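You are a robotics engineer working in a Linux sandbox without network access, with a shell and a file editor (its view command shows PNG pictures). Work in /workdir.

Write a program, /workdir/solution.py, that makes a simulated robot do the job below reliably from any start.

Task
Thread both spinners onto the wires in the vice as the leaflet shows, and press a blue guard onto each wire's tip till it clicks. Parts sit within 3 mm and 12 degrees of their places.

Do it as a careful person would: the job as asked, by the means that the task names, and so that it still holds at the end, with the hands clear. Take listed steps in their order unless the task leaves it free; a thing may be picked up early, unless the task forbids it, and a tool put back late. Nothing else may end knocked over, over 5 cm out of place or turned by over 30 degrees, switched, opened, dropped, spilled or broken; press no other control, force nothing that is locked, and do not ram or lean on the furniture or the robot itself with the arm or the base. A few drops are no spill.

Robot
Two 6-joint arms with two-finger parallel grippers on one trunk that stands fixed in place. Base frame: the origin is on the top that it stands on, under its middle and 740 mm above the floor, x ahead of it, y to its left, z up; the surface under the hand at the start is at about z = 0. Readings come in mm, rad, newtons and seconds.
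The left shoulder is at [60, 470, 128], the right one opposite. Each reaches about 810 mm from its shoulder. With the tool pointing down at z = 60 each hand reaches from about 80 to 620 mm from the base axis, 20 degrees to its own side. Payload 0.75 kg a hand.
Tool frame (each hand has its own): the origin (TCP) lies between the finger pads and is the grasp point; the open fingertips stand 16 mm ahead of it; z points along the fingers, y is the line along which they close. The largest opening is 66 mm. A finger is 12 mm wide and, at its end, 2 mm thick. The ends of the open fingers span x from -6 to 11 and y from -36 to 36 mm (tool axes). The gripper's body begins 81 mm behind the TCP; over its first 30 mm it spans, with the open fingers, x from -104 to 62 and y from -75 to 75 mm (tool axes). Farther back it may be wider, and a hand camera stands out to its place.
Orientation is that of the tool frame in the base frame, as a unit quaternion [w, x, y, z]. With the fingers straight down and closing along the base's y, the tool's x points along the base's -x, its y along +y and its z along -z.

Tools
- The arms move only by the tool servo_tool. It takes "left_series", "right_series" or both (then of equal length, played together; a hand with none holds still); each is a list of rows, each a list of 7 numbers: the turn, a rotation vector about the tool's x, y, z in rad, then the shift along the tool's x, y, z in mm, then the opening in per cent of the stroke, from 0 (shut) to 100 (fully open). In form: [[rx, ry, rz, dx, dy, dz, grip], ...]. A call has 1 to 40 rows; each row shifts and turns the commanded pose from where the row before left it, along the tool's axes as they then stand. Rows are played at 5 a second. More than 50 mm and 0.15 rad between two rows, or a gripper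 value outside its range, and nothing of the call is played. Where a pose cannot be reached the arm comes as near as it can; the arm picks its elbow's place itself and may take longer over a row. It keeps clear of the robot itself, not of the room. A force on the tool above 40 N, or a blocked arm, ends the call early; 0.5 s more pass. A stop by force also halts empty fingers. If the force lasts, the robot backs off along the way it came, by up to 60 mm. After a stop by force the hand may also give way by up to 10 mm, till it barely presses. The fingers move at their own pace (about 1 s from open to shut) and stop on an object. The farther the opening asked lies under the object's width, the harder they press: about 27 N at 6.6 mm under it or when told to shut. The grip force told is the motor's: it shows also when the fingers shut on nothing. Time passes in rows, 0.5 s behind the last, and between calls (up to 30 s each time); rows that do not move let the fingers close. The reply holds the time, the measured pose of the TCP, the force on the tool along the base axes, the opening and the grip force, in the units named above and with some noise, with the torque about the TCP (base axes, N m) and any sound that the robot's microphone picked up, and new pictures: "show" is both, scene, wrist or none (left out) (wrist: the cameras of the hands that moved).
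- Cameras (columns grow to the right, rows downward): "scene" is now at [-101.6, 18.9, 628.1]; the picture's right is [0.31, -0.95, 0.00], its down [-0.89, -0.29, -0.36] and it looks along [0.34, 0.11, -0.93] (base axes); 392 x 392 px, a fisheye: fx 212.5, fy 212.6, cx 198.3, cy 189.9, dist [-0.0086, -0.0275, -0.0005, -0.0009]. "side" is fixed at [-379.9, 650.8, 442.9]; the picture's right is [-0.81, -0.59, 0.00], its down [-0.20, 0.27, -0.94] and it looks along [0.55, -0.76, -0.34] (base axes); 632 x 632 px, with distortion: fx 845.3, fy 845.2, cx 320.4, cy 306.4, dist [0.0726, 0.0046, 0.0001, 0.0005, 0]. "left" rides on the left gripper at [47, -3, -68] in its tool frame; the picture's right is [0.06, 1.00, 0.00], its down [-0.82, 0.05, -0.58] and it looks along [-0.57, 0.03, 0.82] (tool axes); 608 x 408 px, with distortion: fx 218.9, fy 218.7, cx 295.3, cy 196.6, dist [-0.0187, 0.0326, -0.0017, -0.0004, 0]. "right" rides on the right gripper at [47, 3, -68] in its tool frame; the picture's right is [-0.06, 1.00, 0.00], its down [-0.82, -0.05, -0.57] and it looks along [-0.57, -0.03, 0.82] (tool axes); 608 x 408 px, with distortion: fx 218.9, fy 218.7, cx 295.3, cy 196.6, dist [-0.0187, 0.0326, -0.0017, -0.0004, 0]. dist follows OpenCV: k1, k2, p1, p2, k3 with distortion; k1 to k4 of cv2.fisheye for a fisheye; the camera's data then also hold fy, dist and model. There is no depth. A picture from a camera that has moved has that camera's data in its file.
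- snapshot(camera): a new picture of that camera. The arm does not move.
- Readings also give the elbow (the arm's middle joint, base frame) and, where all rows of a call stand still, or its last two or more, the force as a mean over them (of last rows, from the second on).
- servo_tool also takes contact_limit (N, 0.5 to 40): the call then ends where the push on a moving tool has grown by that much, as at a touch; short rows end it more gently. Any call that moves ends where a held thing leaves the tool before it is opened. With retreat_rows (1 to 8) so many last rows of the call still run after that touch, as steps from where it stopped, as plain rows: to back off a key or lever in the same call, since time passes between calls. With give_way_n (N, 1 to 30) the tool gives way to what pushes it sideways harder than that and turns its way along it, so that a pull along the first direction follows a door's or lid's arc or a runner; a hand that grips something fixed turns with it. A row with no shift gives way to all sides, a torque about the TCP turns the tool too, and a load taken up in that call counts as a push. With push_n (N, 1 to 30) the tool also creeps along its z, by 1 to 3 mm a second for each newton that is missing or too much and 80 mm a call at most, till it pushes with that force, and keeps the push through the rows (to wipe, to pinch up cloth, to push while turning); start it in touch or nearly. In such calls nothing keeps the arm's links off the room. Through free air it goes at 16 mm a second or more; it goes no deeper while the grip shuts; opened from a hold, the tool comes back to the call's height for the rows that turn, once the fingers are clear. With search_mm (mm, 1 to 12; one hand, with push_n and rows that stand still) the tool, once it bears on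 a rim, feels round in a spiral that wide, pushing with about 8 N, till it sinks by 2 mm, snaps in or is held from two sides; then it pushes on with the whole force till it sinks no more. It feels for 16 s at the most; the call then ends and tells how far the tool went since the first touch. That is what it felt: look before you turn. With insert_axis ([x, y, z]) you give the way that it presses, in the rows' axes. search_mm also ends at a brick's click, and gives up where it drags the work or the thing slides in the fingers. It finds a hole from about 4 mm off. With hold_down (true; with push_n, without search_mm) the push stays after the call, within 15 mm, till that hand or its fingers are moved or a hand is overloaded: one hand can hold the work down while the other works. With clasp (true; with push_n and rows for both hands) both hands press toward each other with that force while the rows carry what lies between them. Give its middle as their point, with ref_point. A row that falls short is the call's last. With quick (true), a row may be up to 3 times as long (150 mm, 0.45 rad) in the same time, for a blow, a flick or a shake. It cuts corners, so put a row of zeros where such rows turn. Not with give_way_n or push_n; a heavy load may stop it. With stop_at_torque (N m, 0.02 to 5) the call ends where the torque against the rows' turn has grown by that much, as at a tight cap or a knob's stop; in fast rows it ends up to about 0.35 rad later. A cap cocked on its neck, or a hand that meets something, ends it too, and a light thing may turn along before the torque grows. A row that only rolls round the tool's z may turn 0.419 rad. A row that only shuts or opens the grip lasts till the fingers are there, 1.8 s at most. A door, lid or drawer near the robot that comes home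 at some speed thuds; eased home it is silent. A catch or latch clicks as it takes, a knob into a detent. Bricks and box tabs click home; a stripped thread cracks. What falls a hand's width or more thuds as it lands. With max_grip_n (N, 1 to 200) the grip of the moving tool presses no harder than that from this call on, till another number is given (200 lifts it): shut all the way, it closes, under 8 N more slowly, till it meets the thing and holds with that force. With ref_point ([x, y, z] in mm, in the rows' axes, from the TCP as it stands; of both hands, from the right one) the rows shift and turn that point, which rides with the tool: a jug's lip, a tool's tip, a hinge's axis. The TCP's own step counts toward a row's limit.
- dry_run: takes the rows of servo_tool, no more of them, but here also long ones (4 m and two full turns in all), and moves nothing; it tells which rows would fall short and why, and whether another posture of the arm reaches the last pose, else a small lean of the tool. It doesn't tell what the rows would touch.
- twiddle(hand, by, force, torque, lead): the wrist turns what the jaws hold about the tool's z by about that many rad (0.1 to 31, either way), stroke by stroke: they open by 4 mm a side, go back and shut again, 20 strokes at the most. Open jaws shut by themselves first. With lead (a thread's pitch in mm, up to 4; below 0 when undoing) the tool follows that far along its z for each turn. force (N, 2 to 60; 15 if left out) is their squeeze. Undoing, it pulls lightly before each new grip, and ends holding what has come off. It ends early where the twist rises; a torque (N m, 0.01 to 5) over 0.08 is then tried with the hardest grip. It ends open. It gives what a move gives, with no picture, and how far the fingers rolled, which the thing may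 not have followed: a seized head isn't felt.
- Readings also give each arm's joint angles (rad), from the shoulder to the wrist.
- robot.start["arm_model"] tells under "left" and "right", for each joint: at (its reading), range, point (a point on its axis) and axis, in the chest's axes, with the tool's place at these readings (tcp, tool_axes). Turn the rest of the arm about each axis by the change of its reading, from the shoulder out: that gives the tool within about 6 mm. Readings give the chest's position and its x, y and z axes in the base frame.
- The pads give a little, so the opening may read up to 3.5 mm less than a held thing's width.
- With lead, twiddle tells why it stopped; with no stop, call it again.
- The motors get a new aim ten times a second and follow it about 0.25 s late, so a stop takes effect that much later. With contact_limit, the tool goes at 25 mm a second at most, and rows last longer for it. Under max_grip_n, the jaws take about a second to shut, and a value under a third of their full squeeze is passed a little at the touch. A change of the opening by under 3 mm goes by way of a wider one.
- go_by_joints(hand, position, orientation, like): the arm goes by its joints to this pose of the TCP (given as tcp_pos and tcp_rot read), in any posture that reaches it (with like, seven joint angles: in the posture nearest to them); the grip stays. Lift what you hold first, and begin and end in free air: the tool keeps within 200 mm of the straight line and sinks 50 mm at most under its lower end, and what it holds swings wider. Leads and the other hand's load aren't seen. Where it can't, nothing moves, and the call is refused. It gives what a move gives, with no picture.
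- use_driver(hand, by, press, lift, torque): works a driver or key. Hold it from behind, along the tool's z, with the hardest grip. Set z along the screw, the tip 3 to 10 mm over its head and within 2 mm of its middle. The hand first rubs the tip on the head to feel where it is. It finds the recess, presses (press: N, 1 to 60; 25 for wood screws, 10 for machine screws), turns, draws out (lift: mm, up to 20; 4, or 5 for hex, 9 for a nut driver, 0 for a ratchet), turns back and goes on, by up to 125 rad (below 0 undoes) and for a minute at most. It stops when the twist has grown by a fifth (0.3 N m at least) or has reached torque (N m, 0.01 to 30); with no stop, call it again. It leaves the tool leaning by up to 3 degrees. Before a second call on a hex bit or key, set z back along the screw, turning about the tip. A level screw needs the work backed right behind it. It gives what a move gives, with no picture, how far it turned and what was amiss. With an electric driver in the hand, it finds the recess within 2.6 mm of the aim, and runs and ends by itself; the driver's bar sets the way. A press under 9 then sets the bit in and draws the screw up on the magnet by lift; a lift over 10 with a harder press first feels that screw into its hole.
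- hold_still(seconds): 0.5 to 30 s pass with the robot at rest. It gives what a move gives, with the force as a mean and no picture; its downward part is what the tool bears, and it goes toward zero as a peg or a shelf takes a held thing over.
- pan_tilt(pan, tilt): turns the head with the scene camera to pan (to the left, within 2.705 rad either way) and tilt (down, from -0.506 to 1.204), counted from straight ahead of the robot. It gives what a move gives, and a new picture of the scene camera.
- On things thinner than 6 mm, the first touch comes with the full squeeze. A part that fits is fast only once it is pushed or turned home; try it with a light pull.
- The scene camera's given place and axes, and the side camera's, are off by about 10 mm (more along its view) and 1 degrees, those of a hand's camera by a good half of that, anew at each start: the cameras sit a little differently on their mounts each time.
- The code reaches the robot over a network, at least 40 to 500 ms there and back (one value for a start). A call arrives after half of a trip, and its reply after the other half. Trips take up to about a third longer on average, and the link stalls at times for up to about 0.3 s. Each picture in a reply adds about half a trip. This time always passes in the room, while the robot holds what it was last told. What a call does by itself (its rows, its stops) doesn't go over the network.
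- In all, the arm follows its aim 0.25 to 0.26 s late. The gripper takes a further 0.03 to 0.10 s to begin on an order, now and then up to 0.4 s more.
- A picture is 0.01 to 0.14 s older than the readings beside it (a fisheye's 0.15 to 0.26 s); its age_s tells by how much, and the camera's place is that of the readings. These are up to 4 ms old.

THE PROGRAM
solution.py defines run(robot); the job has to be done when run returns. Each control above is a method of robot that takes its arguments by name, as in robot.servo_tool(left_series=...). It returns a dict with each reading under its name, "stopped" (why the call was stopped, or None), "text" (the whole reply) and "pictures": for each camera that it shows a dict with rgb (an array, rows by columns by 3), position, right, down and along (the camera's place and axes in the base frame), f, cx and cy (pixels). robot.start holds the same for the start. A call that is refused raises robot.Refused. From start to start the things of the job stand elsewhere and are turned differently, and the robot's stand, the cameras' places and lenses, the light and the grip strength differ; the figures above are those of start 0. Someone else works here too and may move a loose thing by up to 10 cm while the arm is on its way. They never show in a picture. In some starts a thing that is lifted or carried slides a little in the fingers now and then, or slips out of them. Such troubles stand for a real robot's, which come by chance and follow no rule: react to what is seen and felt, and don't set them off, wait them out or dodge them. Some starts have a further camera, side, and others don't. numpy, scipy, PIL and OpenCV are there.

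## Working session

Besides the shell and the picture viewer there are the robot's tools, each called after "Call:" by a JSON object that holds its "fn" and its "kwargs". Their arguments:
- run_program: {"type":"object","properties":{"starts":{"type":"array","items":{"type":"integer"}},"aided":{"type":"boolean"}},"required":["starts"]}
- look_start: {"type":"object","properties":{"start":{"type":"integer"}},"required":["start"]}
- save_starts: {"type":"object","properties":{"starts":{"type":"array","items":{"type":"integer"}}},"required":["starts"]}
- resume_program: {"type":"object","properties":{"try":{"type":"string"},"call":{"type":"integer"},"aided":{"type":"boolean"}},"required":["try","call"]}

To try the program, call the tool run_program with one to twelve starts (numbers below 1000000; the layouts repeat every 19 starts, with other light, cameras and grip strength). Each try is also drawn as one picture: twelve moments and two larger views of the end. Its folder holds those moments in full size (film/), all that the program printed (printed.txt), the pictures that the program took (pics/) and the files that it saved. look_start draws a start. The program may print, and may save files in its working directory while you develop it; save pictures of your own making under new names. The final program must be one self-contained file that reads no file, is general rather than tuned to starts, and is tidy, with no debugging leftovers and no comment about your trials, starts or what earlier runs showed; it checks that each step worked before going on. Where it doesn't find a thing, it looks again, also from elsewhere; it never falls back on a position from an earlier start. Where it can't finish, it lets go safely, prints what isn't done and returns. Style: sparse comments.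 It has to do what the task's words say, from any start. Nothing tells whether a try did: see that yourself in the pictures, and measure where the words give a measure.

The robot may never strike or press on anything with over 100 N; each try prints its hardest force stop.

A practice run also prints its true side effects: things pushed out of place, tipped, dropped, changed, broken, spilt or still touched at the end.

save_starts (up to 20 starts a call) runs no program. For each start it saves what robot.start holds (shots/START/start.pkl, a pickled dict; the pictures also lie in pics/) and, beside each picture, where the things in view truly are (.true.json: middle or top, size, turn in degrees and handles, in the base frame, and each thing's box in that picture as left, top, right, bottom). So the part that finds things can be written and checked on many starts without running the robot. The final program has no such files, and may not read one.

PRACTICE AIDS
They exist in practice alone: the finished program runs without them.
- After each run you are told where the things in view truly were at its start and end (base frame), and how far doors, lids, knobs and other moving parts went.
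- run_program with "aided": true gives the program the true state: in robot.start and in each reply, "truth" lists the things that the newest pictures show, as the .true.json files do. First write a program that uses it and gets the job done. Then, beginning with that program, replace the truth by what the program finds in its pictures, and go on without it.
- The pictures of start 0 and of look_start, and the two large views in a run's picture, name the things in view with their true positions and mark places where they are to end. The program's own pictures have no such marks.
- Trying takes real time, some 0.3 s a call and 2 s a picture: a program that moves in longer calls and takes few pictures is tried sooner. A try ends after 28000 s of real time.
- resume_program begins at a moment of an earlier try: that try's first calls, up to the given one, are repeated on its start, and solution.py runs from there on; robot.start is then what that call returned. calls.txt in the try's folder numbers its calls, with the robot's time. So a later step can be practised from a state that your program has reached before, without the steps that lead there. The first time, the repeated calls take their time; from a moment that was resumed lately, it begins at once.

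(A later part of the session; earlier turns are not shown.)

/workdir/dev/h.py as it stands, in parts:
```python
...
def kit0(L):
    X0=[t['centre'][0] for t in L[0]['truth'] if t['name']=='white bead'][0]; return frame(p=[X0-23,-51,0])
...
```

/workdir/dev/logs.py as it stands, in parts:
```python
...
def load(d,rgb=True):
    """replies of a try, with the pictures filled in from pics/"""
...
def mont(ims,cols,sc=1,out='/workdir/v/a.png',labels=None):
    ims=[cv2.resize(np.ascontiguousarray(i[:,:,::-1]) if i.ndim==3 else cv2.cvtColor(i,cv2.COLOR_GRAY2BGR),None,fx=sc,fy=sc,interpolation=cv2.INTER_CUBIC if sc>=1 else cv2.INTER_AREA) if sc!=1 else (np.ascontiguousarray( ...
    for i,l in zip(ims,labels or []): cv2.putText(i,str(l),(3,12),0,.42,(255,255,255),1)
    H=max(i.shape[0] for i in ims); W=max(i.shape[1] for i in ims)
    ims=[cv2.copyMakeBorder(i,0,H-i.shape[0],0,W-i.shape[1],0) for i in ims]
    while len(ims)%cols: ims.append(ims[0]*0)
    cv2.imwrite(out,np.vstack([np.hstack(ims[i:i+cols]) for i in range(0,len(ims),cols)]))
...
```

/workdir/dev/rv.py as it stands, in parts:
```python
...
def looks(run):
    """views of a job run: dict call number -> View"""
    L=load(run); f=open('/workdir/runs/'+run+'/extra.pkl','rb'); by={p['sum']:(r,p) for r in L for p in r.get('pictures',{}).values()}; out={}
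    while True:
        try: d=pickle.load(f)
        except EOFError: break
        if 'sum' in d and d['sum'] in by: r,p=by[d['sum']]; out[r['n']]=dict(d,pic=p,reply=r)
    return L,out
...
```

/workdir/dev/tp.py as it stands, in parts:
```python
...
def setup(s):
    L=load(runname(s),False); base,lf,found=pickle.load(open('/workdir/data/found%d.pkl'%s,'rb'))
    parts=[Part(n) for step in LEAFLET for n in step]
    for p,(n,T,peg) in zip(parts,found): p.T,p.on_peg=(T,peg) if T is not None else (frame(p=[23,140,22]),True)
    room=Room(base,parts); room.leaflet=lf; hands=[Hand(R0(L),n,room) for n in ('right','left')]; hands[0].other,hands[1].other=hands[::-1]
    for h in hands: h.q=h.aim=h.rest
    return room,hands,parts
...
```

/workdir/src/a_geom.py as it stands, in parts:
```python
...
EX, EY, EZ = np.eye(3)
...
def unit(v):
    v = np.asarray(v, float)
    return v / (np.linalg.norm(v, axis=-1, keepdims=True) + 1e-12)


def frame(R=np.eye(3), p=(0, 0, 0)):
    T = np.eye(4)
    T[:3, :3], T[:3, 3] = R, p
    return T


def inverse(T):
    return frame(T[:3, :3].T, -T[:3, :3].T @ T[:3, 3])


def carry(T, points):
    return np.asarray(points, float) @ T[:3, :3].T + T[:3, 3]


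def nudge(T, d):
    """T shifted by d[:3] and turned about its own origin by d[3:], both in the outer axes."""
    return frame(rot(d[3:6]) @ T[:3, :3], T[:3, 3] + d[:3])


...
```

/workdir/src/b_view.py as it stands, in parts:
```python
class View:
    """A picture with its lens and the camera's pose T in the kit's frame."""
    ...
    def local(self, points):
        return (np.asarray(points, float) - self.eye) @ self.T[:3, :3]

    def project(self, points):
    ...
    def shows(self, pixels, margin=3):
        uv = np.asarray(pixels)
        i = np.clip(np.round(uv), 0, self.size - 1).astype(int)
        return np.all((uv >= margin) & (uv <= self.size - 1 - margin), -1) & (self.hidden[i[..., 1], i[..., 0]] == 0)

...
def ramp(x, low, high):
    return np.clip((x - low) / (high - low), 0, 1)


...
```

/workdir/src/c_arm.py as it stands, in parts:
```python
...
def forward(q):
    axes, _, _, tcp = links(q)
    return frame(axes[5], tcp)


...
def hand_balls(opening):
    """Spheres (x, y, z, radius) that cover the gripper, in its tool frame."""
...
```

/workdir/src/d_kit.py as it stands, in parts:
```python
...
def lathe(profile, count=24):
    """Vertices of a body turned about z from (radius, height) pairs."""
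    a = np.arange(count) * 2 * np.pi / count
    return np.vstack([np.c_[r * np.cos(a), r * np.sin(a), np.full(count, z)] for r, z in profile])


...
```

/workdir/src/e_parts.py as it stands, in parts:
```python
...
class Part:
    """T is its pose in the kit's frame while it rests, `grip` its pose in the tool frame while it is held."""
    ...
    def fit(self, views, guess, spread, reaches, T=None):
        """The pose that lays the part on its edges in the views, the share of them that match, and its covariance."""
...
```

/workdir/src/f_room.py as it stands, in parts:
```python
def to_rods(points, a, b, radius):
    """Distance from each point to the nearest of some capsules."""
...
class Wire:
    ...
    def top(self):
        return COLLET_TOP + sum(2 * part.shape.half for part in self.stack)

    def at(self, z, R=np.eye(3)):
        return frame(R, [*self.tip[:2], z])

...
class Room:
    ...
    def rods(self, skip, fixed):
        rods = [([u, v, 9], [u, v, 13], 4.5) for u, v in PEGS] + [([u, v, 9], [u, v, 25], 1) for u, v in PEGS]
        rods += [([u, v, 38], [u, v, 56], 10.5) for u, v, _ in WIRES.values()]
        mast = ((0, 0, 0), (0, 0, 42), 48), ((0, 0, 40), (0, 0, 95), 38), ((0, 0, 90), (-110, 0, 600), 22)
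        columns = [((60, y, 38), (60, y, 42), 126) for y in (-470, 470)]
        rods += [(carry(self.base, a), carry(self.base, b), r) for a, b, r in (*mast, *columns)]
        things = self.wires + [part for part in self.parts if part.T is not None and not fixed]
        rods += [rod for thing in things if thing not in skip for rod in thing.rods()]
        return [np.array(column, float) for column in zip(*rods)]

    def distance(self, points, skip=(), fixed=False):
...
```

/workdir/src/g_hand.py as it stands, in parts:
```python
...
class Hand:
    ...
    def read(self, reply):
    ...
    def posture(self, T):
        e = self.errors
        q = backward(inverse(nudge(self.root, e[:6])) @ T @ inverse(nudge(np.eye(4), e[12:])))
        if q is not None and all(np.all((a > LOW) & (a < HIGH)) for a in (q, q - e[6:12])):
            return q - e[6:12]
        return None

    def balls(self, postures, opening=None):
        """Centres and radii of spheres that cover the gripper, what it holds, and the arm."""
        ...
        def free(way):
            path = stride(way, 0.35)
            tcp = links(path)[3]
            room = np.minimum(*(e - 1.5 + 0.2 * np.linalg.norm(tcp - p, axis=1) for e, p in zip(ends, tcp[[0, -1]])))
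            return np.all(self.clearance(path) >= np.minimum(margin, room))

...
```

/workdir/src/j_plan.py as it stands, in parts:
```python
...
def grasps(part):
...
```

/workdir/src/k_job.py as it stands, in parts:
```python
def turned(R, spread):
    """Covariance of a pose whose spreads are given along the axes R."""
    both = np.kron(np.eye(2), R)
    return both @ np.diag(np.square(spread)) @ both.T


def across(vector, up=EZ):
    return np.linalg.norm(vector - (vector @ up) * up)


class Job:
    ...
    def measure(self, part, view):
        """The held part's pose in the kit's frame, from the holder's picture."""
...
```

```bash
cd /workdir && export OMP_NUM_THREADS=1 OPENBLAS_NUM_THREADS=1; python3 -m dev.dry | wc -l; python3 -m dev.dry | head -12; time python3 -m dev.tf; time python3 -m dev.tp
```

```text
2
Counter({'every row is in reach': 1110, "the arm would meet the robot's body": 690}) 63122 690
right 33 [-0.36 -1.    2.58  0.5   1.83  1.12] cl 13 tcp [ 118. -392.  167.] r 97
0 [198.    -0.03] 35s: <roll 92 pitch -2> 
1 [212.     0.04] 37s: [g [155. 111.] t0] 
2 [189.     0.03] 44s: [g [148. 121.] t0] 
3 [209.     0.03] 36s: silver body e4.7 d0; [g [  38. -350.] t0] 
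4 [175.     0.05] 41s: <roll 93 pitch -2> [g [ 98. -26.] t0] 
5 [215.    -0.02] 34s: [g [167.  97.] t0] 
6 [209.     0.02] 38s: 
8 [212.     0.01] 38s: brass body e2.2 d0; silver blade e1.8 d19; <roll 19 pitch 0> [g [ 144. -128.] t0] 
9 [206.     0.04] 33s: silver body e6.8 d83; [g [  27. -344.] t0] blue guard e1.2 d8; 
12 [192.   0.] 33s: 
13 [204.    -0.05] 31s: [g [135. 118.] t0] blue guard e1.0 d9; 
14 [180.     0.02] 28s: <roll 25 pitch -6> <roll 18 pitch 13> [g [ 15. -20.] t0] 
16 [205.     0.02] 24s: brass blade e2.2 d0; <roll -30 pitch 9> [g [ -59. -154.] t0] 
18 [206.   0.] 26s: <roll 84 pitch 3> [g [115. -23.] t0] 
0: r16/31 r24/18 l16/20 r16/4 r16/4 r16/4 l16/4 l24/4 r16/4 r8/4 l16/4 NONE(brass blade [ 115. -140.    6.] any:True) r0/1 l24/4 l16/4 l24/4 l8/5 15s
1: l16/31 r24/18 l16/20 r16/4 r16/4 r16/4 l16/4 l24/4 r16/4 r8/4 l16/4 r8/1(blade 2.6) r0/1 l24/4 l16/4 r16/4 l16/5 16s
2: r16/31 r-8/25 l16/20 r16/4 r16/4 r16/4 l16/4 l24/4 r16/4 r16/4 l16/4 r8/1 r0/1 l24/4 l16/4 r16/4 l16/5 12s
3: l16/31 r24/18 l16/20 r16/4 r16/4 r16/4 l16/4 l24/4 NONE(brass bell [-147.  -17.    7.] any:False) r8/4 l16/4 r8/1 r0/1 l24/4 l16/4 r16/4 r16/5 14s
4: r16/31 r24/18 l16/20 r16/4 r16/4 r16/4 l16/4 l24/4 r16/4 r8/4 l16/4 r80/1(blade 3.8) r32/1 l24/4 l16/4 r16/4 r16/5 14s
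5: r16/31 r24/18 l16/20 r16/4 r16/4 r16/4 l16/4 r32/4 r16/4 r24/4 l16/4 r16/1 r-8/1 l24/4 l16/4 r24/4 l16/5 14s
6: r64/4 r24/18 l16/20 r16/4 l16/4 r16/4 l16/4 l24/4 r16/4 r8/4 l16/4 r8/1 r-8/1 l24/4 l16/4 r16/4 r16/5 13s
8: r64/4 r24/18 l16/20 r16/4 r72/4 r16/4 l16/4 l24/4 l8/4 r8/4 l16/4 r8/1 l0/1 l24/4 l16/4 r16/4 r16/5 15s
9: r64/4 r24/18 l16/20 r24/10 r16/4 NONE(silver body [-129.  -25.    4.] any:False) l16/4 r40/4 r16/4 r32/4 l16/4 r16/1 r16/1 l32/4 l16/4 r16/4 r56/5(guard 1.6) 14s
12: r24/40 r24/18 l16/20 r16/4 r16/4 l64/4 l16/4 l24/4 r16/4 r8/4 l16/4 r8/1 r0/1 l24/4 l16/4 r16/4 r16/5 13s
13: r16/31 r24/18 l16/20 r24/10 l16/4 r16/4 l16/4 r40/4 r-96/4(bell 2.1) r32/4 l16/4 r8/1 r8/1 l32/4 l16/4 l32/4 l88/5 12s
14: r16/31 r24/18 l16/20 r16/4 r16/4 r16/4 l16/4 l24/4 r80/4 r8/4 l16/4 r8/1 l-16/1 l24/4 l16/4 r16/4 r16/5 13s
16: r16/31 r24/18 l16/20 r16/4 r16/4 r16/4 l16/4 l24/4 r16/4 r8/4 l16/4 r32/1(blade 3.5) r0/1 l24/4 l16/4 r16/4 l24/5 14s
18: r16/31 r24/18 l16/20 r16/4 r16/4 r16/4 l16/4 l24/4 r24/4 r16/4 l16/4 NONE(brass blade [ -30. -324.    7.] any:True) r0/1 l24/4 l16/4 r16/4 r0/5 14s
real	4m4.874s
user	7m41.536s
sys	0m7.831s

real	1m39.315s
user	3m4.003s
sys	0m5.755s
```

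```bash
cd /workdir && export OMP_NUM_THREADS=1 OPENBLAS_NUM_THREADS=1; cat > dev/why.py <<'EOF'
from dev.tp import *
def why(s,name):
    room,hands,parts=setup(s)
    for i,p in enumerate(parts):
        wire=room.wires[i%2]
        if p.name==name: break
        p.T=wire.at(wire.top()+p.shape.half); wire.stack.append(p)
    print(p.T, carry(inverse(room.base),p.T[:3,3]))
    G=grasps(p); print(len(G))
    rows=[]
    for g in G:
        for h in hands:
            Q=[h.posture(g.at(z)) for z in (0,5,g.hover,g.hover+18,g.hover+40)]
            if any(q is None for q in Q): continue
            ce,ra=h.balls(Q,g.opening); d=room.distance(ce,[p])-ra-3*(ra>15); i=np.unravel_index(np.argmin(d),d.shape)
            rows.append((d.min(),h.name,np.degrees(np.arctan2(g.choice[1][2,0],-g.choice[1][2,2])),np.degrees(np.arccos(-g.tool[2,2])),g.threads,g.opening,d.min(1),i[1],ce[i],g.cost,Q[0]))
    rows.sort(key=lambda r:-r[0])
    for r in rows[:12]: print(*[np.round(a,1) if not isinstance(a,(str,bool,np.bool_)) else a for a in r[1:]])
if __name__=='__main__': why(int(sys.argv[1]),sys.argv[2])
EOF
python3 -m dev.why 3 'brass bell'; python3 -m dev.why 18 'brass blade'
```

```text
[[  -0.29   -0.54    0.79 -147.05]
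 [  -0.26    0.84    0.48  -17.3 ]
 [  -0.92   -0.07   -0.38    7.46]
 [   0.      0.      0.      1.  ]] [ 72.95 -68.3    7.46]
32
right 96.0 16.3 True 25.6 [ 0.2  2.   6.   6.5 12.2] 20 [-152.9   19.8   67.4] 2.9 [ 1.4  0.4  1.7  0.2  1.2 -2.4]
left 96.0 16.3 True 25.6 [ 0.2  2.   6.   6.5 12.2] 20 [-152.9   19.8   67.4] 2.9 [-1.5  0.7  1.3 -0.3  1.1  1.3]
right 96.0 16.3 True 31.6 [-2.1 -0.3  3.5  4.   9.9] 20 [-154.5   22.4   67.4] 1.1 [ 1.4  0.4  1.7  0.2  1.2 -2.4]
left 96.0 16.3 True 31.6 [-2.1 -0.3  3.5  4.   9.9] 20 [-154.5   22.4   67.4] 1.1 [-1.5  0.7  1.3 -0.3  1.1  1.3]
left 104.0 8.3 True 31.6 [-8.8 -7.3 -1.7 -0.3  6.1] 9 [-169.4   41.7  108.4] 1.2 [-1.5  0.7  1.2 -0.1  1.2  1.1]
left 104.0 8.3 True 25.6 [-8.8 -7.3 -1.7  2.3  8.5] 9 [-169.4   41.7  108.4] 3.0 [-1.5  0.7  1.2 -0.1  1.2  1.1]
right 104.0 8.3 True 31.6 [-8.8 -7.3 -1.7 -0.3  6.1] 9 [-169.4   41.7  108.4] 1.2 [ 1.5  0.4  1.8  0.1  1.1 -2.3]
right 104.0 8.3 True 25.6 [-8.8 -7.3 -1.7  2.3  8.5] 9 [-169.4   41.7  108.4] 3.0 [ 1.5  0.4  1.8  0.1  1.1 -2.3]
left 88.0 24.3 True 31.6 [-10.4  -8.8  -1.4   5.6   6.5] 7 [-75.1  26.4 201.5] 1.1 [-1.4  0.7  1.4 -0.5  1.   1.4]
left 88.0 24.3 True 25.6 [-10.4  -8.8  -1.4   5.6   6.5] 7 [-75.1  26.4 201.5] 2.9 [-1.4  0.7  1.4 -0.5  1.   1.4]
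right 88.0 24.3 True 31.6 [-10.4  -8.8  -1.4   5.6   6.5] 7 [-75.1  26.4 201.5] 1.1 [ 1.4  0.5  1.6  0.3  1.3 -2.4]
right 88.0 24.3 True 25.6 [-10.4  -8.8  -1.4   5.6   6.5] 7 [-75.1  26.4 201.5] 2.9 [ 1.4  0.5  1.6  0.3  1.3 -2.4]
[[  -0.91    0.01    0.42  -30.01]
 [   0.42   -0.1     0.9  -324.4 ]
 [   0.05    0.99    0.09    6.83]
 [   0.      0.      0.      1.  ]] [ 189.99 -375.4     6.83]
169
right 23.4 43.4 False 20.0 [ 1.6  1.7  2.1  4.6 10.2] 34 [  -9.4 -374.1   52.7] 3.1 [ 0.1  0.1  2.5  0.4  1.2 -2.9]
right 40.0 43.4 False 20.0 [ 1.6  3.7  5.3  7.3 12.3] 26 [ -28.6 -312.9   10.6] 2.5 [0.1 0.1 2.5 0.4 1.2 0.2]
right 23.4 43.5 False 20.0 [ 0.7  2.2  6.8 17.3 24.7] 10 [ -28.4 -312.4    8.6] 3.7 [ 0.2  0.2  2.4  0.4  1.3 -2.7]
right 40.0 43.5 False 20.0 [ 0.5  2.1  6.7 19.1 25.9] 28 [ -23.7 -312.2   12.8] 3.1 [0.2 0.2 2.4 0.3 1.3 0.4]
right 31.4 35.7 False 20.0 [ 0.5  2.1  6.9 14.6 23.1] 13 [ -24.7 -311.7   13. ] 3.5 [ 0.3  0.1  2.4  0.3  1.2 -2.6]
right 32.0 35.5 False 20.0 [0.3 0.5 0.9 3.6 9.4] 20 [ -10.9 -373.4   53.7] 2.3 [0.1 0.  2.5 0.4 1.1 0.2]
right 32.0 35.7 False 20.0 [ 0.2  2.   6.8 16.7 24.7] 28 [ -24.4 -311.9   12.6] 3.0 [0.2 0.1 2.4 0.3 1.2 0.5]
right 39.4 27.8 False 20.0 [-0.   1.8  4.7 11.2 21.1] 13 [ -25.5 -311.4   12.6] 3.2 [ 0.3 -0.   2.5  0.3  1.1 -2.5]
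right 24.0 27.8 False 20.0 [-0.2  1.7  6.8 13.6 23.1] 28 [ -25.2 -311.6   12.3] 2.8 [ 0.3 -0.   2.5  0.3  1.1  0.6]
right 23.4 43.4 False 26.0 [-0.6 -0.3  0.1  2.7  8.1] 11 [ -25.  -311.1    8.9] 1.3 [ 0.1  0.1  2.5  0.4  1.2 -2.9]
right 40.0 43.4 False 26.0 [-0.7  1.7  3.4  5.3 10.2] 25 [ -25.1 -311.     8.9] 0.7 [0.1 0.1 2.5 0.4 1.2 0.2]
right 16.0 20.1 False 20.0 [-0.9  1.1  3.5 10.1 20.4] 28 [ -25.9 -311.3   11.7] 2.7 [ 0.4 -0.1  2.5  0.2  1.   0.7]
```

```bash
cd /workdir && export OMP_NUM_THREADS=1 OPENBLAS_NUM_THREADS=1; cat > dev/dry2.py <<'EOF'
from dev.dry import *
from scipy.optimize import differential_evolution
B=hand_balls(66)
far=lambda q:np.hypot(*forward(q)[:2,3])>300
def pts(items):
    out=[]
    for n,q in items:
        ce,ra=H[n].balls(q); out.append(carry(inverse(H[n].room.base),ce[0]))
    return np.array(out),ra
Ph,ra=pts([(n,q) for n,q,k in hit if far(q) and k>12]); Pf,_=pts([(n,q) for n,q in free[::4] if far(q)])
keepf=(np.hypot(Pf[...,0],Pf[...,1])-ra).min(1)<75; Pf=Pf[keepf]; print(len(Ph),len(Pf))
def dist(P,p):
    r0,h0,r1,h1,x2,r2,x1=p
    a=np.array([[0,0,0],[0,0,0],[x1,0,90.]]); b=np.array([[0,0,h0],[0,0,h1],[x2,0,600.]])
    return (to_rods(P,a,b,np.array([r0,r1,r2]))-ra-3*(ra>15)).min(1)
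def loss(p): return ramp(dist(Ph,p),-2,2).mean()*6+ramp(dist(Pf,p),4,-4).mean()
p0=[48,42,38,95,-110,22,0]
def rep(p): d=dist(Ph,p); print(np.round(p,1),'hits',np.percentile(d,[0,10,50,90,97,100]),'free blocked',(dist(Pf,p)<0).mean(),(dist(Pf,p)<-8).mean())
rep(p0)
r=differential_evolution(loss,[(30,80),(0,70),(20,60),(30,120),(-200,0),(10,40),(-30,20)],maxiter=25,popsize=8,seed=0); rep(r.x)
im=np.full((600,700,3),255,np.uint8)
for P,c in ((Pf,(150,200,150)),(Ph,(255,0,0))):
    for p in P:
        d=np.hypot(p[:,0]+np.maximum(p[:,2]-90,0)*.2,p[:,1])-ra; i=np.argmin(d)
        cv2.circle(im,(int(50+d[i]*8),int(590-p[i,2]*1.5)),2,c if c[0]<255 else (255,0,0) if ra[i]>15 else (0,0,255),-1)
for x in range(0,80,10): cv2.putText(im,str(x),(50+8*x,12),0,.4,(0,0,0))
for z in range(0,400,50): cv2.putText(im,str(z),(2,590-int(z*1.5)),0,.4,(0,0,0))
mont([im],1)
EOF
python3 -m dev.dry2
```

```text
213 1820
[  48   42   38   95 -110   22    0] hits [-50.98 -28.54 -18.7   -7.59  -1.03   4.55] free blocked 0.16373626373626374 0.08131868131868132
[  65.5    7.5   35.3   84.8 -148.1   19.5    2.7] hits [-29.1  -20.72 -13.33  -6.06  -3.08  -2.  ] free blocked 0.0945054945054945 0.03076923076923077
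```

View /workdir/v/a.png

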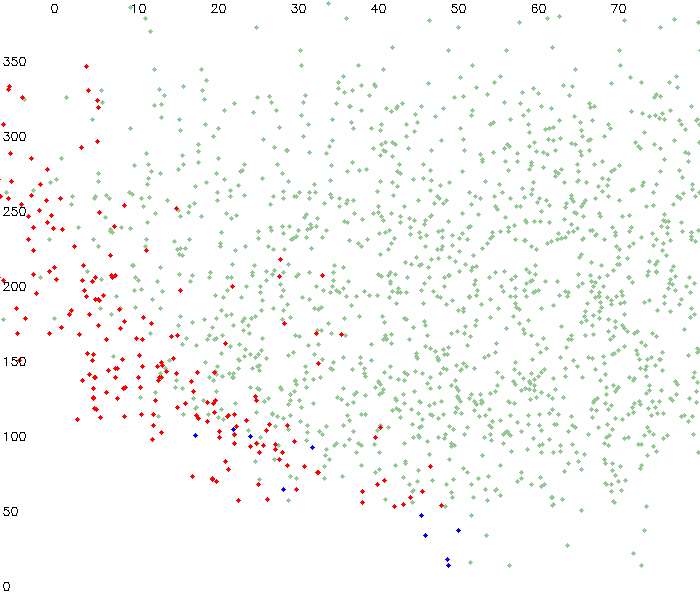

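```bash
cd /workdir && export OMP_NUM_THREADS=1 OPENBLAS_NUM_THREADS=1; cat > dev/tmp.py <<'EOF'
from dev.rv import *
L,D=looks('013_start3'); K=inverse(kit0(L))
c=[]
for n,d in D.items():
    v=View(dict(d['pic'],rgb=np.zeros((408,608,3))),d['T']); p=carry(K,[0,0,60]); uv=v.project(carry(K,[[0,0,0],[0,0,110]]))
    r=v.eye-p
    if v.shows(uv,25).all() and v.local(p)[2]>0: c.append((np.linalg.norm(r)*(1+abs(unit(r)[2])),n))
ims=[]
for _,n in sorted(c)[:24:4]:
    v=mk(D[n]); im=aim(v,carry(K,[0,0,60]),90,420); 
    z=unit(carry(K,[0,0,60])-v.eye); x=unit(np.cross(z,EZ)); y=np.cross(z,x); d0=np.linalg.norm(carry(K,[0,0,60])-v.eye)
    im=(255*(im/255.)**.6).astype(np.uint8)
    for r,h,col in ((42,0,(255,0,255)),(42,85,(255,0,255))):
        for P in carry(K,lathe([(r,h)],60)):
            q=P-v.eye; q=q/(q@z)*d0; u=(int((q@x+90)/180*420),int((q@y+90)/180*420)); cv2.circle(im,u,1,col,-1)
    ims.append(im)
mont(ims,3)
EOF
python3 -m dev.tmp
```

```text
(no output)
```

View /workdir/v/a.png

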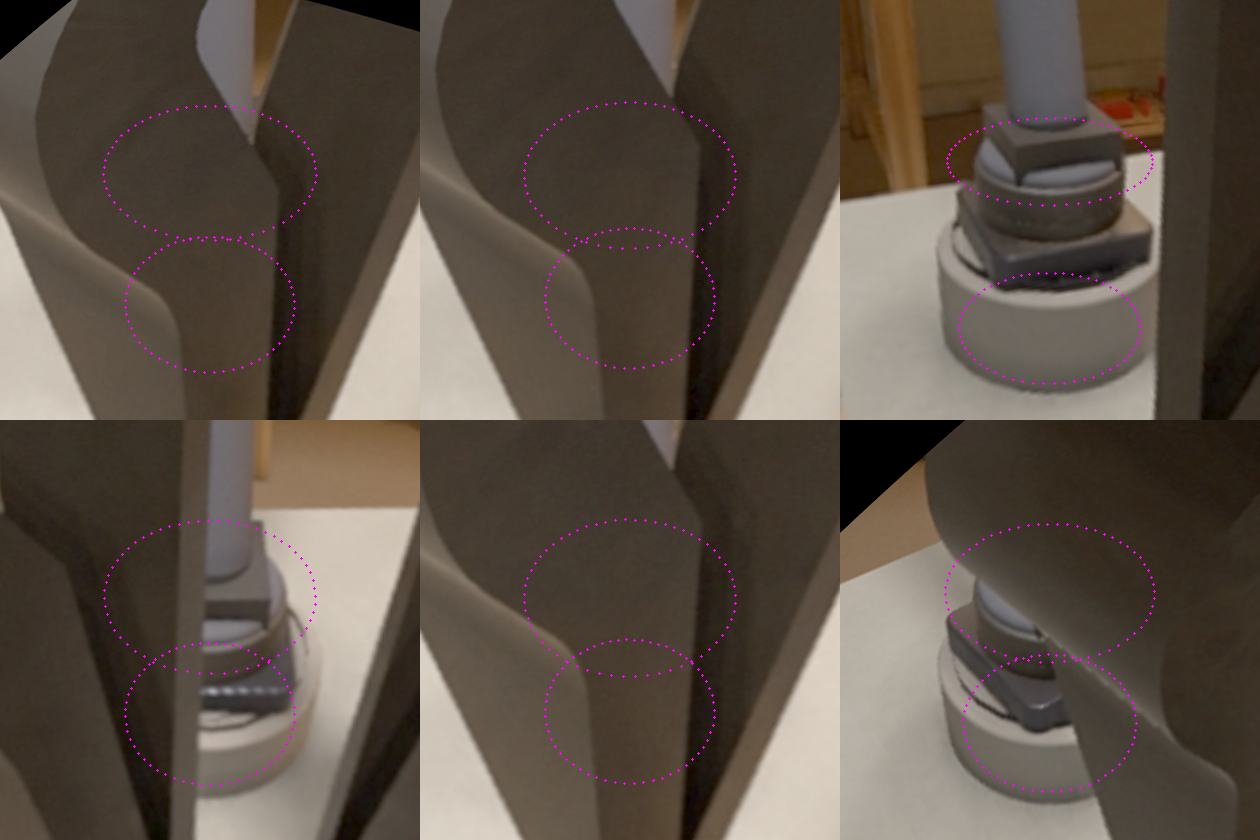

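```bash
cd /workdir && export OMP_NUM_THREADS=1 OPENBLAS_NUM_THREADS=1; cat > dev/ed.py <<'EOF'
def sub(f,a,b):
    f='/workdir/src/'+f if '/' not in f else f
    s=open(f).read(); assert s.count(a)==1,(f,s.count(a),a); open(f,'w').write(s.replace(a,b))
EOF
python3 - <<'EOF'
from dev.ed import *
sub('f_room.py',"((0, 0, 0), (0, 0, 42), 48), ((0, 0, 40), (0, 0, 95), 38), ((0, 0, 90), (-110, 0, 600), 22)","((0, 0, 0), (0, 0, 28), 54), ((0, 0, 40), (0, 0, 84), 35), ((0, 0, 90), (-125, 0, 600), 20)")
EOF
cat > dev/th.py <<'EOF'
from dev.held import *
import collections
S=pickle.load(open('data/held.pkl','rb'))
def ref(d):
    """best knowledge of the pose: fit started at the truth"""
    v=mk(d); v.hidden[:]=0; p=Part(d['name']); p.grip=d['grip']; T0=d['tool']@d['grip']; ax=d['tool'][:3,:3]
    if d['true'] is not None and np.linalg.norm(d['true']-T0[:3,3])>1.5: T0=frame(T0[:3,:3],d['true'])
    return p.fit([v],T0,turned(ax,[.7,.4,.5,.02,.05,.02]),(4,3,3))[:2]
def one(a):
    i,mode=a; d=S[i]; rng=np.random.default_rng(i); T,share=ref(d); p=Part(d['name'])
    G=inverse(d['tool'])@T
    if mode==0: e=rng.normal(0,[.4,.15,.4,.005,.015,.005])
    else:
        a=rng.uniform(0,6.28); r=rng.uniform(1.5,5); e=np.array([r*np.cos(a),0,r*np.sin(a),0,rng.uniform(-.25,.25)*(mode==2),0])
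    p.grip=p.taken=nudge(G,e); v=mk(d); t0=time.time()
    M=Job.measure(None,p,v)
    err=carry(M,-p.shape.half*EZ)-carry(T,-p.shape.half*EZ)
    return across(err),err[2],share,time.time()-t0
if __name__=='__main__':
    from multiprocessing import Pool
    cv2.setNumThreads(1)
    I=[i for i,d in enumerate(S) if (d['tool']@d['grip'])[2,3]>170]
    for mode in (0,1,2):
        R=np.array(Pool(2).map(one,[(i,mode) for i in I])); by=collections.defaultdict(list)
        for i,r in zip(I,R): by[S[i]['name'].split()[1]].append(r)
        print('mode',mode,'all >1: %.2f >1.8: %.2f  |z|>2.5: %.2f  t %.2f'%((R[:,0]>1).mean(),(R[:,0]>1.8).mean(),(abs(R[:,1])>2.5).mean(),R[:,3].mean()))
        print('   ',' '.join('%s %.2f/%.2f/%.2f(s%.2f)'%(k,np.median(np.array(v)[:,0]),(np.array(v)[:,0]>1).mean(),(np.array(v)[:,0]>1.8).mean(),np.array(v)[:,2].mean()) for k,v in by.items()))
        if mode==0: print([(S[i]['run'][-1],S[i]['n'],S[i]['name'],round(r[0],1)) for i,r in zip(I,R.tolist()) if r[0]>1])
EOF
time python3 -m dev.th
```

```text
multiprocessing.pool.RemoteTraceback: 
"""
Traceback (most recent call last):
  File "/workdir/dev/th.py", line 16, in one
    M=Job.measure(None,p,v)
  File "/workdir/src/k_job.py", line 136, in measure
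    note('held', part.name, share, gap(inverse(view.tool) @ T, part.taken), int(view.matched))
                                                                                ^^^^^^^^^^^^
AttributeError: 'View' object has no attribute 'matched'
"""

The above exception was the direct cause of the following exception:

Traceback (most recent call last):
  File "/workdir/dev/th.py", line 24, in <module>
    R=np.array(Pool(2).map(one,[(i,mode) for i in I])); by=collections.defaultdict(list)
               ~~~~~~~~~~~^^^^^^^^^^^^^^^^^^^^^^^^^^^
AttributeError: 'View' object has no attribute 'matched'

real	0m0.901s
user	0m0.926s
sys	0m0.178s
```

```bash
cd /workdir; wc -l src/*; cat dev/build.sh
```

```text
   49 src/a_geom.py
  150 src/b_view.py
  100 src/c_arm.py
  107 src/d_kit.py
  141 src/e_parts.py
   62 src/f_room.py
  242 src/g_hand.py
   65 src/h_survey.py
   89 src/i_find.py
  105 src/j_plan.py
  285 src/k_job.py
 1395 total
#!/bin/bash
# build.sh [extra dev files...]: solution.py = src/* + extras
cd /workdir; cat src/*.py "$@" > solution.py; python3 -m py_compile solution.py
```

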